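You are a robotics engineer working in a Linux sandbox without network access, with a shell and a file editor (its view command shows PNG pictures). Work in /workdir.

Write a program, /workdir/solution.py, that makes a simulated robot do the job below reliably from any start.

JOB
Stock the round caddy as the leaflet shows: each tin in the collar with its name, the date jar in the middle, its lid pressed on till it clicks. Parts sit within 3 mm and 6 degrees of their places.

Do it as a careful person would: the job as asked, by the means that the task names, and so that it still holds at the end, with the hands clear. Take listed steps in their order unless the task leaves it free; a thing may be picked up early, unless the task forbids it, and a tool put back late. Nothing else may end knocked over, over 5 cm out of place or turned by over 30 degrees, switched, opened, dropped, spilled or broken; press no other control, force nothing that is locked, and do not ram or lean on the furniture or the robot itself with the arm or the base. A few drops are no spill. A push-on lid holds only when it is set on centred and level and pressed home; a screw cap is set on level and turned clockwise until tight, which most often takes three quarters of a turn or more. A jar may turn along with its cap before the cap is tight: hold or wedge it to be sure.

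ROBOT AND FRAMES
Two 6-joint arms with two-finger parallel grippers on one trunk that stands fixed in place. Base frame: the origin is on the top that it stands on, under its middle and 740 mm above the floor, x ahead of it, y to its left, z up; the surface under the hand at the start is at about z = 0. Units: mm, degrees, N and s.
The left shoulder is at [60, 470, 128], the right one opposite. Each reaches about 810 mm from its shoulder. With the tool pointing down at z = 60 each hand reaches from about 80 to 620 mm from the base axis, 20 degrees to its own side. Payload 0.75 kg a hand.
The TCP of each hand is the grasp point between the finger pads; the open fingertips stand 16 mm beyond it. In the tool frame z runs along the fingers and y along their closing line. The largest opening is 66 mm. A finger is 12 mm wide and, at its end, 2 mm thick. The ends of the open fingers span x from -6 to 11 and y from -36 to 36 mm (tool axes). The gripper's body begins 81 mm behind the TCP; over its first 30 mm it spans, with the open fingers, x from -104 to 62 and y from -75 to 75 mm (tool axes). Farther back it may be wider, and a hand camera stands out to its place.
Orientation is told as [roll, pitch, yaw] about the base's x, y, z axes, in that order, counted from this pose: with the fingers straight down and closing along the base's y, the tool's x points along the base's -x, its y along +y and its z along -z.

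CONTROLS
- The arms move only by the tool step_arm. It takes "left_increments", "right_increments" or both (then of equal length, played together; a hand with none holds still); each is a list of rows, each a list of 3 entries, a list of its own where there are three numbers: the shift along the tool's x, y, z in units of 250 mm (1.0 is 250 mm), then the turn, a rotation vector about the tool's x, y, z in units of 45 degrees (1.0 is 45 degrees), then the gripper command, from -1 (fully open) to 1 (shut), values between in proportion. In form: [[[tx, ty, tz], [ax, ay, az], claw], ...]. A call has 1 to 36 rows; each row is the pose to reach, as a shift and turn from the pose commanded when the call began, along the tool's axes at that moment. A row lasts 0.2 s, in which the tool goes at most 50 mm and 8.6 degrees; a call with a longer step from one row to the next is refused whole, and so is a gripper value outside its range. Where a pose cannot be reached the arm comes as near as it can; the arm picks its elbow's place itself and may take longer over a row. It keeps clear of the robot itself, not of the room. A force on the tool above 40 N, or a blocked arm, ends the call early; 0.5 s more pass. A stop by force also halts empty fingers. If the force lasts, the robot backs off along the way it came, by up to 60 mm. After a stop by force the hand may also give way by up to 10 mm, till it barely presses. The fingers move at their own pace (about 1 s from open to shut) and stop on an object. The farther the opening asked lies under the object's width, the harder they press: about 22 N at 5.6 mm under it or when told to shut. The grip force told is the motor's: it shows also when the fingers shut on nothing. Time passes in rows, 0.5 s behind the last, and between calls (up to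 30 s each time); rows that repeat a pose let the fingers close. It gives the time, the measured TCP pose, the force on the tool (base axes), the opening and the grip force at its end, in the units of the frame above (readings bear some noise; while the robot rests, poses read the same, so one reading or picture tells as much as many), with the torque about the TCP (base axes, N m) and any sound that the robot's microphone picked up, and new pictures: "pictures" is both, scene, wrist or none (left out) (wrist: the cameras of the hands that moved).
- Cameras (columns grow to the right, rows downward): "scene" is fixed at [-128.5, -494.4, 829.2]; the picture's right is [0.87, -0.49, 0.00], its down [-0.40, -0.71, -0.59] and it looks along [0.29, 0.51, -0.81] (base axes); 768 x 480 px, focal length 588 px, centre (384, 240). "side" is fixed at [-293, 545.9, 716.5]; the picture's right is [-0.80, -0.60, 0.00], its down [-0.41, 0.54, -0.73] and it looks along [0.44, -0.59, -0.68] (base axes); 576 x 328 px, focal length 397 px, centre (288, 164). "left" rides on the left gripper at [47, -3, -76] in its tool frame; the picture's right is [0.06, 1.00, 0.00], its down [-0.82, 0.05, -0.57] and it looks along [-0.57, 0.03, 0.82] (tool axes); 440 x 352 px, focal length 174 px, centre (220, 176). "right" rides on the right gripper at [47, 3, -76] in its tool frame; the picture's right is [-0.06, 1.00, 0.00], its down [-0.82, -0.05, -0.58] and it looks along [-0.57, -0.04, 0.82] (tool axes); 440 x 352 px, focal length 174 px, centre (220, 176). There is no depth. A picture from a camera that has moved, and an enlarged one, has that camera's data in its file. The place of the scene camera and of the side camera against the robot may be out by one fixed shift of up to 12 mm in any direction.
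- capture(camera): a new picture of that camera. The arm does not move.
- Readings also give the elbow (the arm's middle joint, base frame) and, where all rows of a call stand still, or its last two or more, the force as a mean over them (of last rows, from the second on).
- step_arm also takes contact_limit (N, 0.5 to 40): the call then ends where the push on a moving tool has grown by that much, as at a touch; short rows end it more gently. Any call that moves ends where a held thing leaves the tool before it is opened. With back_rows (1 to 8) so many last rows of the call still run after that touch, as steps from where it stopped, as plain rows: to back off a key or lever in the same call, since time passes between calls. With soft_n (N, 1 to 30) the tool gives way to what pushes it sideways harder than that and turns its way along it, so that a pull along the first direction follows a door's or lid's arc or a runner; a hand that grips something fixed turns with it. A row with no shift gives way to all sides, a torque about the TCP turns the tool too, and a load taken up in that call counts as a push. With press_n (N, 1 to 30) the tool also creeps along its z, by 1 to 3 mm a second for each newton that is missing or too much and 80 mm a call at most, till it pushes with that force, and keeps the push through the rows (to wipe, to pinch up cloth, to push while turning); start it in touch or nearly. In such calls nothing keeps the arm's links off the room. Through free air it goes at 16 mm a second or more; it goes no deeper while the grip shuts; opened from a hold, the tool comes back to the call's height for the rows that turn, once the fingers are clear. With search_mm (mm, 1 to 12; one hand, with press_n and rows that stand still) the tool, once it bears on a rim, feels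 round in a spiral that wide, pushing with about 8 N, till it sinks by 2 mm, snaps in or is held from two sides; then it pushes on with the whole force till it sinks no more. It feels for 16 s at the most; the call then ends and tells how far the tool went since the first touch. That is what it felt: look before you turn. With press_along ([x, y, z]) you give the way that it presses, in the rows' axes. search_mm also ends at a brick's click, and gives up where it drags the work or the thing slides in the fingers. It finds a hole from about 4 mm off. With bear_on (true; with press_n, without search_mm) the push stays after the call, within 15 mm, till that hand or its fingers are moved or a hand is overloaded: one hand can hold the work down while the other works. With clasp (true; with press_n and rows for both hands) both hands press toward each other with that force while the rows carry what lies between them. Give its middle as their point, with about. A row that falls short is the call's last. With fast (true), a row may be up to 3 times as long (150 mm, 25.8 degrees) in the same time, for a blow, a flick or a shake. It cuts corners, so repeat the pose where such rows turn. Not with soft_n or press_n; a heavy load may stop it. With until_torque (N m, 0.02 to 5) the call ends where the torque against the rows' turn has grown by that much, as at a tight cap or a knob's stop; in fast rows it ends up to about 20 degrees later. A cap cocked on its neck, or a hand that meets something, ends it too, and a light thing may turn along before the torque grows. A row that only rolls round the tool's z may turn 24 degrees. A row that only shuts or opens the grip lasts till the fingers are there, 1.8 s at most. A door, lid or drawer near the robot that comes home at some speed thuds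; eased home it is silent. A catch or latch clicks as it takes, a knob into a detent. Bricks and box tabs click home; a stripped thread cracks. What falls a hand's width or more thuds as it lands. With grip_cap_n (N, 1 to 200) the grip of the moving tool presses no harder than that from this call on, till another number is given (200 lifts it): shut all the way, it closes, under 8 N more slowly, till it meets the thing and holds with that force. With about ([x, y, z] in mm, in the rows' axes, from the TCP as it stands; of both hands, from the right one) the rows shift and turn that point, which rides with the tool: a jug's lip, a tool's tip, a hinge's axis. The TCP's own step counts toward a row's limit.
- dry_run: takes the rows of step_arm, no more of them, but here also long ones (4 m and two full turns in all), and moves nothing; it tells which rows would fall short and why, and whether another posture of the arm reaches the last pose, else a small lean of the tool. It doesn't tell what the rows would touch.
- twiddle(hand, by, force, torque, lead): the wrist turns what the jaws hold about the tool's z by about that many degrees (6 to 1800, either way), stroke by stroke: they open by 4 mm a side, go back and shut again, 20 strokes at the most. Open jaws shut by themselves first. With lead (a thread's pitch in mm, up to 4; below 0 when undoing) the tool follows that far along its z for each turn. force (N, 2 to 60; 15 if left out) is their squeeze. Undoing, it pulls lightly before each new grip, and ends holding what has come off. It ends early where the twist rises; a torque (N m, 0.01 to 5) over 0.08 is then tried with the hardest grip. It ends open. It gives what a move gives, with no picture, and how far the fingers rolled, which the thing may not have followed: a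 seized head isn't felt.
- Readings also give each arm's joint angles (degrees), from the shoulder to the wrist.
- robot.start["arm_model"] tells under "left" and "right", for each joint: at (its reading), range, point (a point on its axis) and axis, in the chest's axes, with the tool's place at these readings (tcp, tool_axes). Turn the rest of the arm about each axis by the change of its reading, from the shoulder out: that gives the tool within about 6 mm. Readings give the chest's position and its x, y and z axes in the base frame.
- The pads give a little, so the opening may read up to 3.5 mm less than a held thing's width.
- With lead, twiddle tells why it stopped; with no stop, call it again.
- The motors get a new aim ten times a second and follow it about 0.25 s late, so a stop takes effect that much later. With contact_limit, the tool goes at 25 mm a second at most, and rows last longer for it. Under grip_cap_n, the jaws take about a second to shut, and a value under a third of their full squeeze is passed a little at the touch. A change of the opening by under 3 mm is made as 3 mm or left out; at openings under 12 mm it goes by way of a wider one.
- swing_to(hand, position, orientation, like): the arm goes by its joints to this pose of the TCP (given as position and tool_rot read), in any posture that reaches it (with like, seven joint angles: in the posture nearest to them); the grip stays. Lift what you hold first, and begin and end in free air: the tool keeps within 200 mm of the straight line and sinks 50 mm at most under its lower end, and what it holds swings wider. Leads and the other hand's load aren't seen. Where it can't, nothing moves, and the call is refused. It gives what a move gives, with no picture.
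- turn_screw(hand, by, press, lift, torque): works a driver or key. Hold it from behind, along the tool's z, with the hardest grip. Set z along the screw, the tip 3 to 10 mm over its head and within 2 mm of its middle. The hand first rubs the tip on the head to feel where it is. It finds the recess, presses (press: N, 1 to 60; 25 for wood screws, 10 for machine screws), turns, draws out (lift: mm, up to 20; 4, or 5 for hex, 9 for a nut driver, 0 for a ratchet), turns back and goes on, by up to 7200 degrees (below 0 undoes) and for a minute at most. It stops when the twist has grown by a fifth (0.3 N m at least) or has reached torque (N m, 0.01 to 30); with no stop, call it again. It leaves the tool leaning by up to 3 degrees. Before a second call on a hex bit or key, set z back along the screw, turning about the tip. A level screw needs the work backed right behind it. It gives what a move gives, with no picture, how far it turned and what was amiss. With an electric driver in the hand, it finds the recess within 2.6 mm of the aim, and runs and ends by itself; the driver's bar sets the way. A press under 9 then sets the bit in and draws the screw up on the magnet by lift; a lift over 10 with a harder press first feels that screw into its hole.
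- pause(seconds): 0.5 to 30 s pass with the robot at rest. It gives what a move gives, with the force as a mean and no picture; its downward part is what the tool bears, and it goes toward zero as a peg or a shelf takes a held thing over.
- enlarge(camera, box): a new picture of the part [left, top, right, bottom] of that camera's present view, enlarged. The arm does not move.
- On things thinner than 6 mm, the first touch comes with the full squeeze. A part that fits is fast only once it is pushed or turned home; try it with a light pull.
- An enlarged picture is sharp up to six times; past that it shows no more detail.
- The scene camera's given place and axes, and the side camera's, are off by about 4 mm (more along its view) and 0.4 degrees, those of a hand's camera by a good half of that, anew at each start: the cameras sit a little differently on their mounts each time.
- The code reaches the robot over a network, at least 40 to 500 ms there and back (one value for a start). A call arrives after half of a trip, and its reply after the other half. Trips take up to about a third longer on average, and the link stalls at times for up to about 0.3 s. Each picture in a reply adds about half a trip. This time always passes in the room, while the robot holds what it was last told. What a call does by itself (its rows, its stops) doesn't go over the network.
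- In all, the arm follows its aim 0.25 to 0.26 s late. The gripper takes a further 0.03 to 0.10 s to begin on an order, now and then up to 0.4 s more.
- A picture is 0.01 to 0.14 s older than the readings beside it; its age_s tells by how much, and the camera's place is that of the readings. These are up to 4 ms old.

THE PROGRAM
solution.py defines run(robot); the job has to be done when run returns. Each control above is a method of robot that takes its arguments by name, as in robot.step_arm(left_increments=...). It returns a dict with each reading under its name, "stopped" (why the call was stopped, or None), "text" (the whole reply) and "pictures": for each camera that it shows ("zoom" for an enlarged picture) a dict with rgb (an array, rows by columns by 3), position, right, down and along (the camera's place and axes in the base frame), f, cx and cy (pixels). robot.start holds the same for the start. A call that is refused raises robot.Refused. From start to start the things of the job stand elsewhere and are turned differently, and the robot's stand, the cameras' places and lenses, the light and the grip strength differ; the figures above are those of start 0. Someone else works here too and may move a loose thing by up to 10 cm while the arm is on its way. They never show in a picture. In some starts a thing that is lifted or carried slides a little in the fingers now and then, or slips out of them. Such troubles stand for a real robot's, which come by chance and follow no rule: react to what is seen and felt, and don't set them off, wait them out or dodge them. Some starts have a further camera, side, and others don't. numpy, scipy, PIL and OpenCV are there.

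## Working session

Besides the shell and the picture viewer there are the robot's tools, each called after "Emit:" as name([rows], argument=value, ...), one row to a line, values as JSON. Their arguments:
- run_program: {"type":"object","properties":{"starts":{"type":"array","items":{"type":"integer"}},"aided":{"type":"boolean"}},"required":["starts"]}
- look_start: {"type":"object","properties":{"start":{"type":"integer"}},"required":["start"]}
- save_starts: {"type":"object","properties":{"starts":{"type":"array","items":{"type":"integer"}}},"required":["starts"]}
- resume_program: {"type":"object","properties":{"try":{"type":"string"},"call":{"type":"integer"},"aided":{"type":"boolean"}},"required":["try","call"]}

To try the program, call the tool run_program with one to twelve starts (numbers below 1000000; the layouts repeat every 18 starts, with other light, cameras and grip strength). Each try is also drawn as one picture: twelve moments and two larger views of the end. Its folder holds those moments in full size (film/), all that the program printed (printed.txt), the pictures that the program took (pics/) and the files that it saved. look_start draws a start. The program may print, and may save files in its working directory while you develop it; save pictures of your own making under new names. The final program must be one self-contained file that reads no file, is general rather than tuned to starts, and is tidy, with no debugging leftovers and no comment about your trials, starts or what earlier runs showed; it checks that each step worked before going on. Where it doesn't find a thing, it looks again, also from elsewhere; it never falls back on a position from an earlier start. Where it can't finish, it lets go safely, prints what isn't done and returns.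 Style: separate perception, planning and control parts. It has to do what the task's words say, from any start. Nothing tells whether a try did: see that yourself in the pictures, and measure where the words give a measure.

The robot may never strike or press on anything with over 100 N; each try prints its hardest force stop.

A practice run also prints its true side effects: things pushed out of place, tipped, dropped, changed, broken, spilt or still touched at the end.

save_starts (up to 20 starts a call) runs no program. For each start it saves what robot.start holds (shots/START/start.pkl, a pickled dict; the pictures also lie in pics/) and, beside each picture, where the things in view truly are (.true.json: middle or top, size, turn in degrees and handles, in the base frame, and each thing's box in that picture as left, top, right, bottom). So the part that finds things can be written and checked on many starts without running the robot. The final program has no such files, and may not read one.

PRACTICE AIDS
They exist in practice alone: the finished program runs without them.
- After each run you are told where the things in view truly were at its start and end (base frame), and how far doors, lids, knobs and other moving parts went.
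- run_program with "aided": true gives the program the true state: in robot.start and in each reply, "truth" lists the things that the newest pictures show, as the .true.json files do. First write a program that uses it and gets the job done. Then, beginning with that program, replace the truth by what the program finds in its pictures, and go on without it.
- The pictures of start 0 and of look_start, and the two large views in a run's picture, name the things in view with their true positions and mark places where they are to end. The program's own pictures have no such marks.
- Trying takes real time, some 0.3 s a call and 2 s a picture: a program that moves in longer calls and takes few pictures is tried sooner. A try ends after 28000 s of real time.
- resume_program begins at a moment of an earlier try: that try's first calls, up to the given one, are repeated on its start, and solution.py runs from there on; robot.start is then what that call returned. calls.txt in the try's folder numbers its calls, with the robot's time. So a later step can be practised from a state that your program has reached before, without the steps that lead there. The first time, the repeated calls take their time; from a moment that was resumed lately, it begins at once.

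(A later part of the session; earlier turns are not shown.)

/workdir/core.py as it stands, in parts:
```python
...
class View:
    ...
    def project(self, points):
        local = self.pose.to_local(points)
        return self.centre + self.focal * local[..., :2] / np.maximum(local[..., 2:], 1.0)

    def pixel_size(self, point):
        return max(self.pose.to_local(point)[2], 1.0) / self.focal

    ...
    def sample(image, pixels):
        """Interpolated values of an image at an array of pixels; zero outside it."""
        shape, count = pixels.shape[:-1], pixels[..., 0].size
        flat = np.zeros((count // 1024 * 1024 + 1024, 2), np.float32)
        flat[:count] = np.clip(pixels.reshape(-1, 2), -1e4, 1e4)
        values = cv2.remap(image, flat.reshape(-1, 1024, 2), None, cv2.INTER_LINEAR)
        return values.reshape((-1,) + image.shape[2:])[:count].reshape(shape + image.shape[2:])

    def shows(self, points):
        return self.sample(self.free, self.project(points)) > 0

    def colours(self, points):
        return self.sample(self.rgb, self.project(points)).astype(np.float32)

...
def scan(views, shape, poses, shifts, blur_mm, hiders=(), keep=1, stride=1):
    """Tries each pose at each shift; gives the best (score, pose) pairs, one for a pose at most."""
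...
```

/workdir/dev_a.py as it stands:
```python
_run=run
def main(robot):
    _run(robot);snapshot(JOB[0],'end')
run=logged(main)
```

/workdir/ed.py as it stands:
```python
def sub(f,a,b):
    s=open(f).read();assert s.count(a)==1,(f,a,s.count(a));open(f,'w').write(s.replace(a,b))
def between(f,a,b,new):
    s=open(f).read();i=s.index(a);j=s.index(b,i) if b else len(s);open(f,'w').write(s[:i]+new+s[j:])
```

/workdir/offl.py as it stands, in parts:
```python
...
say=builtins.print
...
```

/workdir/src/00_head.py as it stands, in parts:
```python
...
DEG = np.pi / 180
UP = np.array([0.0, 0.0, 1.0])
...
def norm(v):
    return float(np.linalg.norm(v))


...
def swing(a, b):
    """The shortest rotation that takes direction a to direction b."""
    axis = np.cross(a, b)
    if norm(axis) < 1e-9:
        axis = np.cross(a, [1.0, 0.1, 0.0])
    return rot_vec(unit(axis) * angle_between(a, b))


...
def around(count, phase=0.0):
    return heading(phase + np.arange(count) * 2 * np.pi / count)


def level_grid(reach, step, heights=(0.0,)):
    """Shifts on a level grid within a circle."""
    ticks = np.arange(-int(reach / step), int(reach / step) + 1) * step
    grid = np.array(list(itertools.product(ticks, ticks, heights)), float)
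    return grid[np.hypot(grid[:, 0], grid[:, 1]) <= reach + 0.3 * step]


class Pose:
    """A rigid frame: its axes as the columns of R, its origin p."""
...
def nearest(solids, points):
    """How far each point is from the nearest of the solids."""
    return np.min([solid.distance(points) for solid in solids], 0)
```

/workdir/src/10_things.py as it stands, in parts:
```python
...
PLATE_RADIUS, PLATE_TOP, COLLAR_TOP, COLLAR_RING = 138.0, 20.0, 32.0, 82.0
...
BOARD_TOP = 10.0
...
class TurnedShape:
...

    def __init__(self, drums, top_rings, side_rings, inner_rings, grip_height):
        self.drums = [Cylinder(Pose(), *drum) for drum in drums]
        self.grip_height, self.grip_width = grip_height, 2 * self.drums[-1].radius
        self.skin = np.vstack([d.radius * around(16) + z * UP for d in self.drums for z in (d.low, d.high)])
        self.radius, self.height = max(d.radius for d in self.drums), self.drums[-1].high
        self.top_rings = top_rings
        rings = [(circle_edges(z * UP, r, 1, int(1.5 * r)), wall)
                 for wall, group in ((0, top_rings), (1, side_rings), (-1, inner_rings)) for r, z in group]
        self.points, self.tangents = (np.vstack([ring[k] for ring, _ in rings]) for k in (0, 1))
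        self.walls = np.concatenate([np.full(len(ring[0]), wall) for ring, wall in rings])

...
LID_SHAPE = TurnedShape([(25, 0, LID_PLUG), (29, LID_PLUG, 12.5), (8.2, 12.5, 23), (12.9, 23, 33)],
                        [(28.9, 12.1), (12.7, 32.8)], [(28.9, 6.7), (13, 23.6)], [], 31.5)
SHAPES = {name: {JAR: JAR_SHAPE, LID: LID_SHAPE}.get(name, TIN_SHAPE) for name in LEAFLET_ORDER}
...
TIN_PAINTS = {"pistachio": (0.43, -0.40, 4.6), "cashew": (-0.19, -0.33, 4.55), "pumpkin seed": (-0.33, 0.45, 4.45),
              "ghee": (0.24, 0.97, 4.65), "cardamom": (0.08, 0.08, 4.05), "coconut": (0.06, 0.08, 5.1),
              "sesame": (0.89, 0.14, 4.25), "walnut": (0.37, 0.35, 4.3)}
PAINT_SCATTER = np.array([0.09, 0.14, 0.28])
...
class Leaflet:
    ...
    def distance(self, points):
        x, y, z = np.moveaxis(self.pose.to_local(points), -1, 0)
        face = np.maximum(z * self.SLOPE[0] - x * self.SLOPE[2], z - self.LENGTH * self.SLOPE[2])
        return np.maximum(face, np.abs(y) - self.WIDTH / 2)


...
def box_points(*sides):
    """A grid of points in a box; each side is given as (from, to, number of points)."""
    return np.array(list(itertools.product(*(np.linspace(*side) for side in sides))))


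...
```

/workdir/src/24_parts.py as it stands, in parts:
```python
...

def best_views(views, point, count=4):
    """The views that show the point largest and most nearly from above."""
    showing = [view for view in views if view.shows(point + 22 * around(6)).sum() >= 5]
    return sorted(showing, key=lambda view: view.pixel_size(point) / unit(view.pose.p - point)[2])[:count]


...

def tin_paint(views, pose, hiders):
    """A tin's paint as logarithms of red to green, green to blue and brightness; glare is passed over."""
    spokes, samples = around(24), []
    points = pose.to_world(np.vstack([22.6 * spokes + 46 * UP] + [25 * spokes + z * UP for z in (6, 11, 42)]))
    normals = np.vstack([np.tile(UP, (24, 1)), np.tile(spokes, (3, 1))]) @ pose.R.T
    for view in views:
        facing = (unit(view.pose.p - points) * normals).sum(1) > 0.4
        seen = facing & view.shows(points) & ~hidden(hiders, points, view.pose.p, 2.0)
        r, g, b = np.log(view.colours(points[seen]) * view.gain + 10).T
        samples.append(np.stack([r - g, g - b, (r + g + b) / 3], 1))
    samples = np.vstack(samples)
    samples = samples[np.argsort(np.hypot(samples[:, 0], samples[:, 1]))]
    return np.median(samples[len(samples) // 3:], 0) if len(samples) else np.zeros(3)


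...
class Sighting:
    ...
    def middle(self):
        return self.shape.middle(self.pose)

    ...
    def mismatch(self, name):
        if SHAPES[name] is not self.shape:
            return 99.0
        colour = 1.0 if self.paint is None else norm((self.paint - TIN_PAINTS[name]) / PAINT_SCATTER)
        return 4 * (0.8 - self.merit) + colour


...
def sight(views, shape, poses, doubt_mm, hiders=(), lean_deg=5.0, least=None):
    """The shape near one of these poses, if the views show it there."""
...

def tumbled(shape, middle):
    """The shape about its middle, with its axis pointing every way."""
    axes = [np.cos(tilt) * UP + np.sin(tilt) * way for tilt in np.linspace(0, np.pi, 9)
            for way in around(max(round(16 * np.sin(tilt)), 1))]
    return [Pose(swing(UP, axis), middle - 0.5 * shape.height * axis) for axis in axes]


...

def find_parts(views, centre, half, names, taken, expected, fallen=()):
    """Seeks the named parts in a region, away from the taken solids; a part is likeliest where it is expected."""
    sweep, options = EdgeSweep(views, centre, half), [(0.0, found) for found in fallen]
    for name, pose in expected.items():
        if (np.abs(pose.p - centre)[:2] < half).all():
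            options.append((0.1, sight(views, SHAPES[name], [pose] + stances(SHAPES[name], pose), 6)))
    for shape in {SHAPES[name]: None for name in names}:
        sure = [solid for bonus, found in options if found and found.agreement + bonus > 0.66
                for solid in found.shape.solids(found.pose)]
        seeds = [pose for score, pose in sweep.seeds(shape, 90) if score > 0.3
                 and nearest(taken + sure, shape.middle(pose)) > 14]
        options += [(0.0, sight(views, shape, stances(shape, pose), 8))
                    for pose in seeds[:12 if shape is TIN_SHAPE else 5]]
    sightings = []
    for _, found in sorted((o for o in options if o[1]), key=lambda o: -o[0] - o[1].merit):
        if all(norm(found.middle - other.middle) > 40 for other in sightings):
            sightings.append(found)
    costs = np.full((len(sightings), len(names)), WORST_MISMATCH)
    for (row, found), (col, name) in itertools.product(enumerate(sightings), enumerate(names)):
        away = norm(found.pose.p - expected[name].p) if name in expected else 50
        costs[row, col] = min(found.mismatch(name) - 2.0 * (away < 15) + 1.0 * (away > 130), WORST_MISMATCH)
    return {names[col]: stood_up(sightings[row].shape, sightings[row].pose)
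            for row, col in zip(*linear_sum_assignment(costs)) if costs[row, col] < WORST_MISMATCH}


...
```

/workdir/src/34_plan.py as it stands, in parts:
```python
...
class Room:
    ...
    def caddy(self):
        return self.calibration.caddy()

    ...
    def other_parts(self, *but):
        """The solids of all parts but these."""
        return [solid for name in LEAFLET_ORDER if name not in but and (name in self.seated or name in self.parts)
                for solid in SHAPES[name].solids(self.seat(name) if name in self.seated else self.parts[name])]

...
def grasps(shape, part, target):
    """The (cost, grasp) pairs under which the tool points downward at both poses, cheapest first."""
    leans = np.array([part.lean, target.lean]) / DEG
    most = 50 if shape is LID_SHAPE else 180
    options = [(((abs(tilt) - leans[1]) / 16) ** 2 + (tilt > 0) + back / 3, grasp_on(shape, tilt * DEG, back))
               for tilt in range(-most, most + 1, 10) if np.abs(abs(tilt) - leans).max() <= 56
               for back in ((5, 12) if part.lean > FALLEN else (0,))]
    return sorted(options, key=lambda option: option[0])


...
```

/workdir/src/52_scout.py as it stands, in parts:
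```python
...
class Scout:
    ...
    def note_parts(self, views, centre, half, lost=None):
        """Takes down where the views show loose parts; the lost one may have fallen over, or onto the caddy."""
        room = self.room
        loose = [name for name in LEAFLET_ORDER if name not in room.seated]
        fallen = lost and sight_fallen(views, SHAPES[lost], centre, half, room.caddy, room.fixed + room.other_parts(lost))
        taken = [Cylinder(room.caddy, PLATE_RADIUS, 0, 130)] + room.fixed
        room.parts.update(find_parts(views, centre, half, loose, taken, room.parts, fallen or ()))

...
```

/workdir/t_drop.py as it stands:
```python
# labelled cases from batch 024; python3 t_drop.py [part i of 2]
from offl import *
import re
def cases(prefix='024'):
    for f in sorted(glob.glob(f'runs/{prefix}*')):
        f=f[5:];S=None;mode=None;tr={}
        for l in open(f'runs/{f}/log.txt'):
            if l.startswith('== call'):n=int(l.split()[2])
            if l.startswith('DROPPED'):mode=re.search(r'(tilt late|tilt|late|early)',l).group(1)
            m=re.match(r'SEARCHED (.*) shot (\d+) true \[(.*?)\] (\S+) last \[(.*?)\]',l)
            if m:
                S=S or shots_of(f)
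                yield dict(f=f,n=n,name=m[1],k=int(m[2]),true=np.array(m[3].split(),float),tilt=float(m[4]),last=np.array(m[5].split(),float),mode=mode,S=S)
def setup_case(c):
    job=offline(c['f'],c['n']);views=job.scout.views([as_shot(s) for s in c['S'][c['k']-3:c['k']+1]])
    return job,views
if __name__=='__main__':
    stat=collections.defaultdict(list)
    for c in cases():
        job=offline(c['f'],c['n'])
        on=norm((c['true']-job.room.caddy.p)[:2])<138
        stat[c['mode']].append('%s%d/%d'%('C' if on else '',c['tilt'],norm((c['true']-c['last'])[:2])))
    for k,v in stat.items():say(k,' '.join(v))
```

View /workdir/v/a.png

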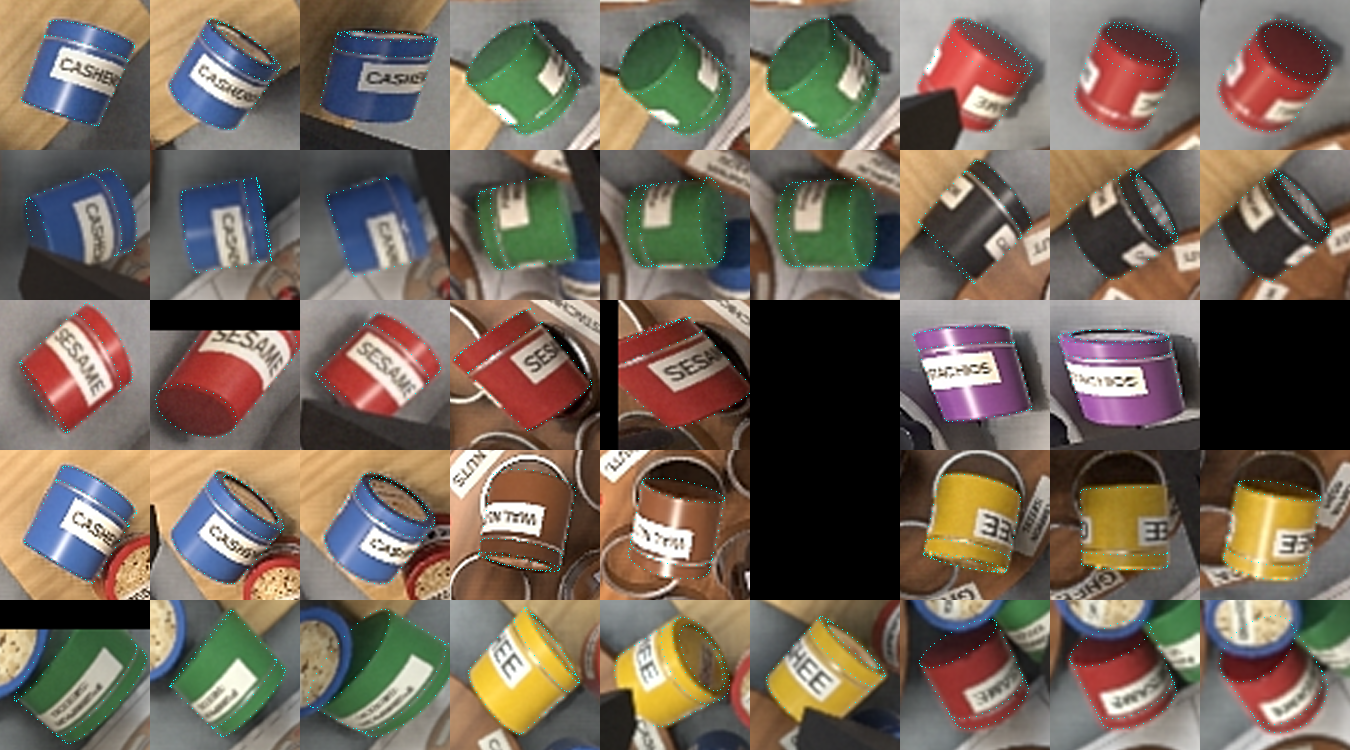

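```bash
cd /workdir && python3 - <<'EOF'
from ed import *
f='src/24_parts.py'
between(f,"def tumbled(","def find_parts(",'''def tumbled(shape, middle, steps):
    """The shape about its middle, with its axis pointing every way in which it can be taken up."""
    tilts = [tilt for tilt in np.linspace(0, np.pi, steps + 1) if tilt <= shape.most_tilt]
    axes = [np.cos(tilt) * UP + np.sin(tilt) * way for tilt in tilts
            for way in around(max(round(2 * steps * np.sin(tilt)), 1))]
    return [Pose(swing(UP, axis), middle - 0.5 * shape.height * axis) for axis in axes]


def painted_share(views, name, points):
    """How much of what the views show round each point has this tin's paint."""
    total, seen = 0.0, 0
    for view in views:
        unlike = (paint_of(view.rgb * view.gain) - TIN_PAINTS[name]) / (1.8 * PAINT_SCATTER)
        like = cv2.GaussianBlur(np.exp(-0.5 * (unlike ** 2).sum(2)), (0, 0), 14 / view.pixel_size(points.mean(0)))
        total, seen = total + view.sample(like, view.project(points)) * view.shows(points), seen + view.shows(points)
    return total / np.maximum(seen, 1)


def sight_fallen(views, name, centre, half, caddy, taken):
    """Sightings of what may be a part that has come to rest in any way, on the table or on the caddy."""
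    shape, seeds, cells = SHAPES[name], [], box_points((-48, 48, 25), (-48, 48, 25), (0, 70, 8))
    for tile in itertools.product(*(np.arange(50 - h, h, 100) for h in half)):
        place = np.r_[centre[:2] + tile, 0.5 * shape.height]
        middles, near = place + cells, best_views(views, place, slack=5)
        on_caddy = np.linalg.norm((middles - caddy.p)[:, :2], axis=1) < PLATE_RADIUS
        likely = np.where(on_caddy, np.isin(cells[:, 2], (20, 30, 40, 70)), cells[:, 2] <= BOARD_TOP)
        likely &= nearest(taken, middles) > 12
        if near and name in TIN_PAINTS:
            likely &= painted_share(near, name, middles) > LEAST_PAINT
        if near and likely.any():
            seeds += scan(near, shape, tumbled(shape, place, 8), cells[likely], 3.0, keep=30, stride=2)
    sightings, places = [], []
    for _, pose in sorted(seeds, key=lambda seed: -seed[0]):
        place = shape.middle(pose)
        near = best_views(views, place)
        if near and len(places) < 8 and all(norm(place - other) > 22 for other in places):
            places.append(place)
            starts = scan(near, shape, tumbled(shape, place, 16), level_grid(12, 2.4, np.arange(-6, 7, 3)), 1.8,
                          taken_near(taken, place), keep=8, stride=2)
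            sightings += [sight(views, shape, [start], 2, taken, least=0.42) for _, start in starts]
    return sightings


def taken_near(taken, place):
    return [solid for solid in taken if isinstance(solid, Cylinder) and solid.distance(place) < 50]


LEAST_PAINT = 0.1


''')
sub(f,"def best_views(views, point, count=4):","def best_views(views, point, slack=1):")
sub(f,"view.shows(point + 22 * around(6)).sum() >= 5]","(~view.shows(point + 22 * around(6))).sum() <= slack]")
sub(f,"[2])[:count]","[2])[:4]")
sub(f,'''def tin_paint(views, pose, hiders):
    """A tin's paint as logarithms of red to green, green to blue and brightness; glare is passed over."""''','''def paint_of(rgb):
    """Colours as logarithms of red to green, green to blue and brightness."""
    r, g, b = np.moveaxis(np.log(rgb + 10), -1, 0)
    return np.stack([r - g, g - b, (r + g + b) / 3], -1)


def tin_paint(views, pose, hiders):
    """The paint that the views show on a tin; glare is passed over."""''')
sub(f,'''        r, g, b = np.log(view.colours(points[seen]) * view.gain + 10).T
        samples.append(np.stack([r - g, g - b, (r + g + b) / 3], 1))
''','''        samples.append(paint_of(view.colours(points[seen]) * view.gain))
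''')
f='src/10_things.py'
sub(f,"inner_rings, grip_height):","inner_rings, grip_height, most_tilt=np.pi):")
sub(f,"        self.top_rings = top_rings\n","        self.top_rings, self.most_tilt = top_rings, most_tilt\n")
sub(f,"[], 31.5)","[], 31.5, 50 * DEG)")
sub('src/34_plan.py',"    most = 50 if shape is LID_SHAPE else 180\n","    most = round(shape.most_tilt / DEG)\n")
sub('src/52_scout.py',"sight_fallen(views, SHAPES[lost],","sight_fallen(views, lost,")
EOF
./build.sh dev_log.py dev_a.py; cat > t_drop2.py <<'EOF'
from t_drop import *
want=[int(a) for a in sys.argv[2:]]
for i,c in enumerate(cases()):
    if (want and i not in want) or (want.index(i) if want else i)%2!=int(sys.argv[1]):continue
    job,views=setup_case(c);room=job.room;name=c['name'];room.parts.pop(name,None)
    t=time.time()
    r=sight_fallen(views,name,c['last'],(200,200),room.caddy,room.fixed+room.other_parts(name));t=time.time()-t
    al=sorted([x for x in r if x],key=lambda x:-x.merit);r=[]
    for x in al:
        if all(norm(x.middle-o.middle)>40 for o in r):r.append(x)
    r.sort(key=lambda x:x.mismatch(name))
    good=lambda x:norm(x.middle-c['true'])<10 and abs(x.pose.lean/DEG-c['tilt'])<12
    d=lambda x:'%.2f mm%.1f e%.0f l%.0f'%(x.agreement,x.mismatch(name),norm(x.middle-c['true']),x.pose.lean/DEG) if x else '-'
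    g=next((x for x in al if good(x)),None);b=next((x for x in r if not good(x)),None);bv=best_views(views,c['true'])
    ps=painted_share(bv,name,c['true'][None])[0] if bv else 0
    res='OK ' if r and good(r[0]) else 'BAD' if r and r[0].mismatch(name)<4 else 'no '
    say('%2d'%i,'%-4s'%name[:4],'C' if norm((c['true']-room.caddy.p)[:2])<138 else ' ','%3d'%c['tilt'],'v%d'%len(bv),'p%.2f'%ps,res,d(g),'|',d(b) if b and b.mismatch(name)<4.5 else '','%.0fs'%t,flush=True)
EOF
cat > td.sh <<'EOF'
export OMP_NUM_THREADS=1 OPENBLAS_NUM_THREADS=1; (python3 t_drop2.py 0 $@ > /tmp/a0 & python3 t_drop2.py 1 $@ > /tmp/a1; wait); sort -n /tmp/a0 /tmp/a1
EOF
bash td.sh
```

```text
 0 pist    90 v4 p0.49 OK  0.63 mm2.1 e1 l90 |  10s
 1 cash    90 v4 p0.36 OK  0.65 mm2.3 e1 l91 |  14s
 2 pump    90 v3 p0.54 BAD 0.57 mm2.7 e2 l91 | 0.64 mm1.5 e3 l105 10s
 3 ghee     0 v4 p0.18 OK  0.77 mm1.5 e2 l0 |  4s
 4 card     0 v3 p0.41 OK  0.75 mm1.6 e3 l1 | 0.64 mm3.0 e256 l34 21s
 5 coco    90 v0 p0.00 no  - |  20s
 6 pist     0 v4 p0.17 OK  0.84 mm0.3 e1 l2 |  11s
 7 cash     0 v3 p0.24 OK  0.80 mm1.2 e1 l2 |  13s
 8 pump    90 v0 p0.00 no  - |  1s
 9 ghee    15 v2 p0.38 OK  0.72 mm0.9 e2 l11 |  2s
10 card     0 v3 p0.30 OK  0.75 mm1.7 e1 l1 | 0.61 mm3.6 e229 l35 18s
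11 coco     0 v4 p0.86 BAD 0.76 mm0.3 e2 l0 | 0.83 mm1.3 e2 l180 17s
12 sesa    90 v3 p0.44 OK  0.56 mm2.2 e2 l90 |  5s
13 waln C   0 v2 p0.37 BAD 0.62 mm1.2 e6 l10 | 0.63 mm1.1 e7 l16 17s
14 pist     0 v4 p0.09 OK  0.84 mm0.7 e1 l1 |  5s
15 cash     0 v3 p0.16 OK  0.83 mm0.8 e1 l1 |  10s
16 pump C   0 v3 p0.18 OK  0.82 mm0.8 e3 l1 |  6s
17 ghee C  19 v3 p0.20 OK  0.71 mm2.5 e2 l18 |  11s
18 card   180 v2 p0.43 BAD 0.69 mm1.5 e5 l168 | 0.70 mm1.5 e5 l168 20s
19 coco     0 v4 p0.79 BAD 0.66 mm1.5 e2 l1 | 0.46 mm2.0 e110 l49 16s
20 sesa     0 v3 p0.16 OK  0.84 mm0.8 e2 l1 |  7s
21 pist C   0 v2 p0.18 OK  0.75 mm0.6 e4 l6 |  4s
22 cash    90 v3 p0.39 OK  0.60 mm3.2 e2 l86 |  13s
23 pump   104 v3 p0.50 no  - |  10s
24 ghee C  28 v3 p0.41 OK  0.69 mm1.8 e2 l27 |  11s
25 card    90 v3 p0.66 BAD - | 0.69 mm2.9 e83 l33 17s
26 coco C  36 v3 p0.85 BAD 0.60 mm1.0 e2 l37 | 0.66 mm1.2 e5 l150 20s
27 sesa    90 v3 p0.28 OK  0.62 mm2.7 e2 l88 |  2s
28 waln    90 v0 p0.00 BAD - | 0.65 mm1.2 e1443 l35 17s
29 pist    90 v1 p0.45 OK  0.60 mm2.4 e4 l89 |  2s
30 cash    15 v4 p0.20 OK  0.84 mm0.6 e1 l14 |  14s
31 pump     0 v3 p0.26 OK  0.78 mm0.3 e3 l2 |  4s
32 ghee   166 v1 p0.45 no  0.76 mm18.5 e3 l172 |  4s
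33 card     0 v2 p0.24 OK  0.73 mm1.9 e3 l3 | 0.47 mm4.1 e106 l59 17s
34 coco     0 v3 p0.83 OK  0.65 mm1.0 e2 l0 |  19s
35 sesa C  73 v2 p0.37 OK  0.63 mm2.4 e3 l73 |  8s
36 waln C   0 v2 p0.45 OK  0.61 mm1.5 e2 l1 | 0.61 mm2.6 e152 l34 16s
37 pist    90 v2 p0.37 no  - |  2s
38 cash    90 v3 p0.41 OK  0.67 mm2.0 e2 l90 |  9s
39 card     0 v4 p0.36 OK  0.74 mm0.8 e2 l8 | 0.51 mm3.7 e254 l58 17s
40 waln C  67 v2 p0.48 BAD - | 0.64 mm1.8 e146 l33 15s
41 pist C  69 v2 p0.40 OK  0.73 mm1.5 e1 l69 |  7s
42 cash     0 v4 p0.20 OK  0.82 mm1.0 e3 l1 |  13s
43 pump    90 v3 p0.51 OK  0.60 mm2.1 e2 l87 |  8s
44 ghee C  61 v3 p0.42 no  0.51 mm2.6 e2 l65 |  10s
45 card     0 v2 p0.37 OK  0.61 mm3.1 e4 l1 |  19s
46 pist    90 v1 p0.44 no  - |  4s
47 cash     0 v4 p0.24 OK  0.81 mm1.3 e1 l2 |  15s
48 pump    90 v4 p0.34 OK  0.66 mm2.8 e2 l87 |  4s
49 ghee    74 v4 p0.35 OK  0.64 mm2.0 e1 l77 |  7s
50 card   166 v3 p0.77 OK  0.72 mm2.8 e3 l168 |  18s
51 coco C  69 v3 p0.75 OK  0.62 mm1.4 e1 l67 |  20s
52 sesa    90 v3 p0.37 OK  0.68 mm1.3 e2 l88 |  8s
```

```bash
cd /workdir; ls; wc -l src/*.py; cat build.sh
```

```text
__pycache__
an1.py
an2.py
ba.pkl
ba.py
build.sh
cal.py
cols.pkl
core.py
crop.py
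dev_a.py
dev_b.py
dev_c.py
dev_drop.py
dev_log.py
dev_log_v1.py
dev_step.py
dev_survey.py
ed.py
kin0.py
lib0.py
mont.py
offl.py
parts.pkl
pics
runs
shots
show.py
solution.py
src
src_v1
src_v2
start0
summ.sh
sv.py
t_bias.py
t_caddy.py
t_col.py
t_col2.py
t_drop.py
t_drop2.py
t_drop3.py
t_fall.py
t_false.py
t_find.py
t_fit.py
t_fit2.py
t_guard.py
t_guard2.py
t_hand.py
t_hand2.py
t_hand3.py
t_hand4.py
t_hand5.py
t_hand6.py
t_insp.py
t_leaf.py
t_lid.py
t_plan.py
t_right.py
t_rings.py
t_route.py
t_seat.py
t_seat2.py
t_seed.py
t_slide.py
t_stiff.py
t_survey.py
t_v.py
t_x.py
t_zoom.py
t_zoom2.py
td.sh
util.py
v
  176 src/00_head.py
  183 src/10_things.py
  186 src/20_view.py
   61 src/22_caddy.py
  297 src/24_parts.py
  157 src/30_kin.py
  289 src/34_plan.py
  163 src/40_arm.py
   90 src/50_rig.py
  198 src/52_scout.py
  214 src/54_job.py
 2014 total
#!/bin/bash
# usage: build.sh [extra dev file]
cd /workdir; cat src/[0-9]*.py > core.py; cat core.py $@ > solution.py; python3 -c "import ast;ast.parse(open('solution.py').read())"
```

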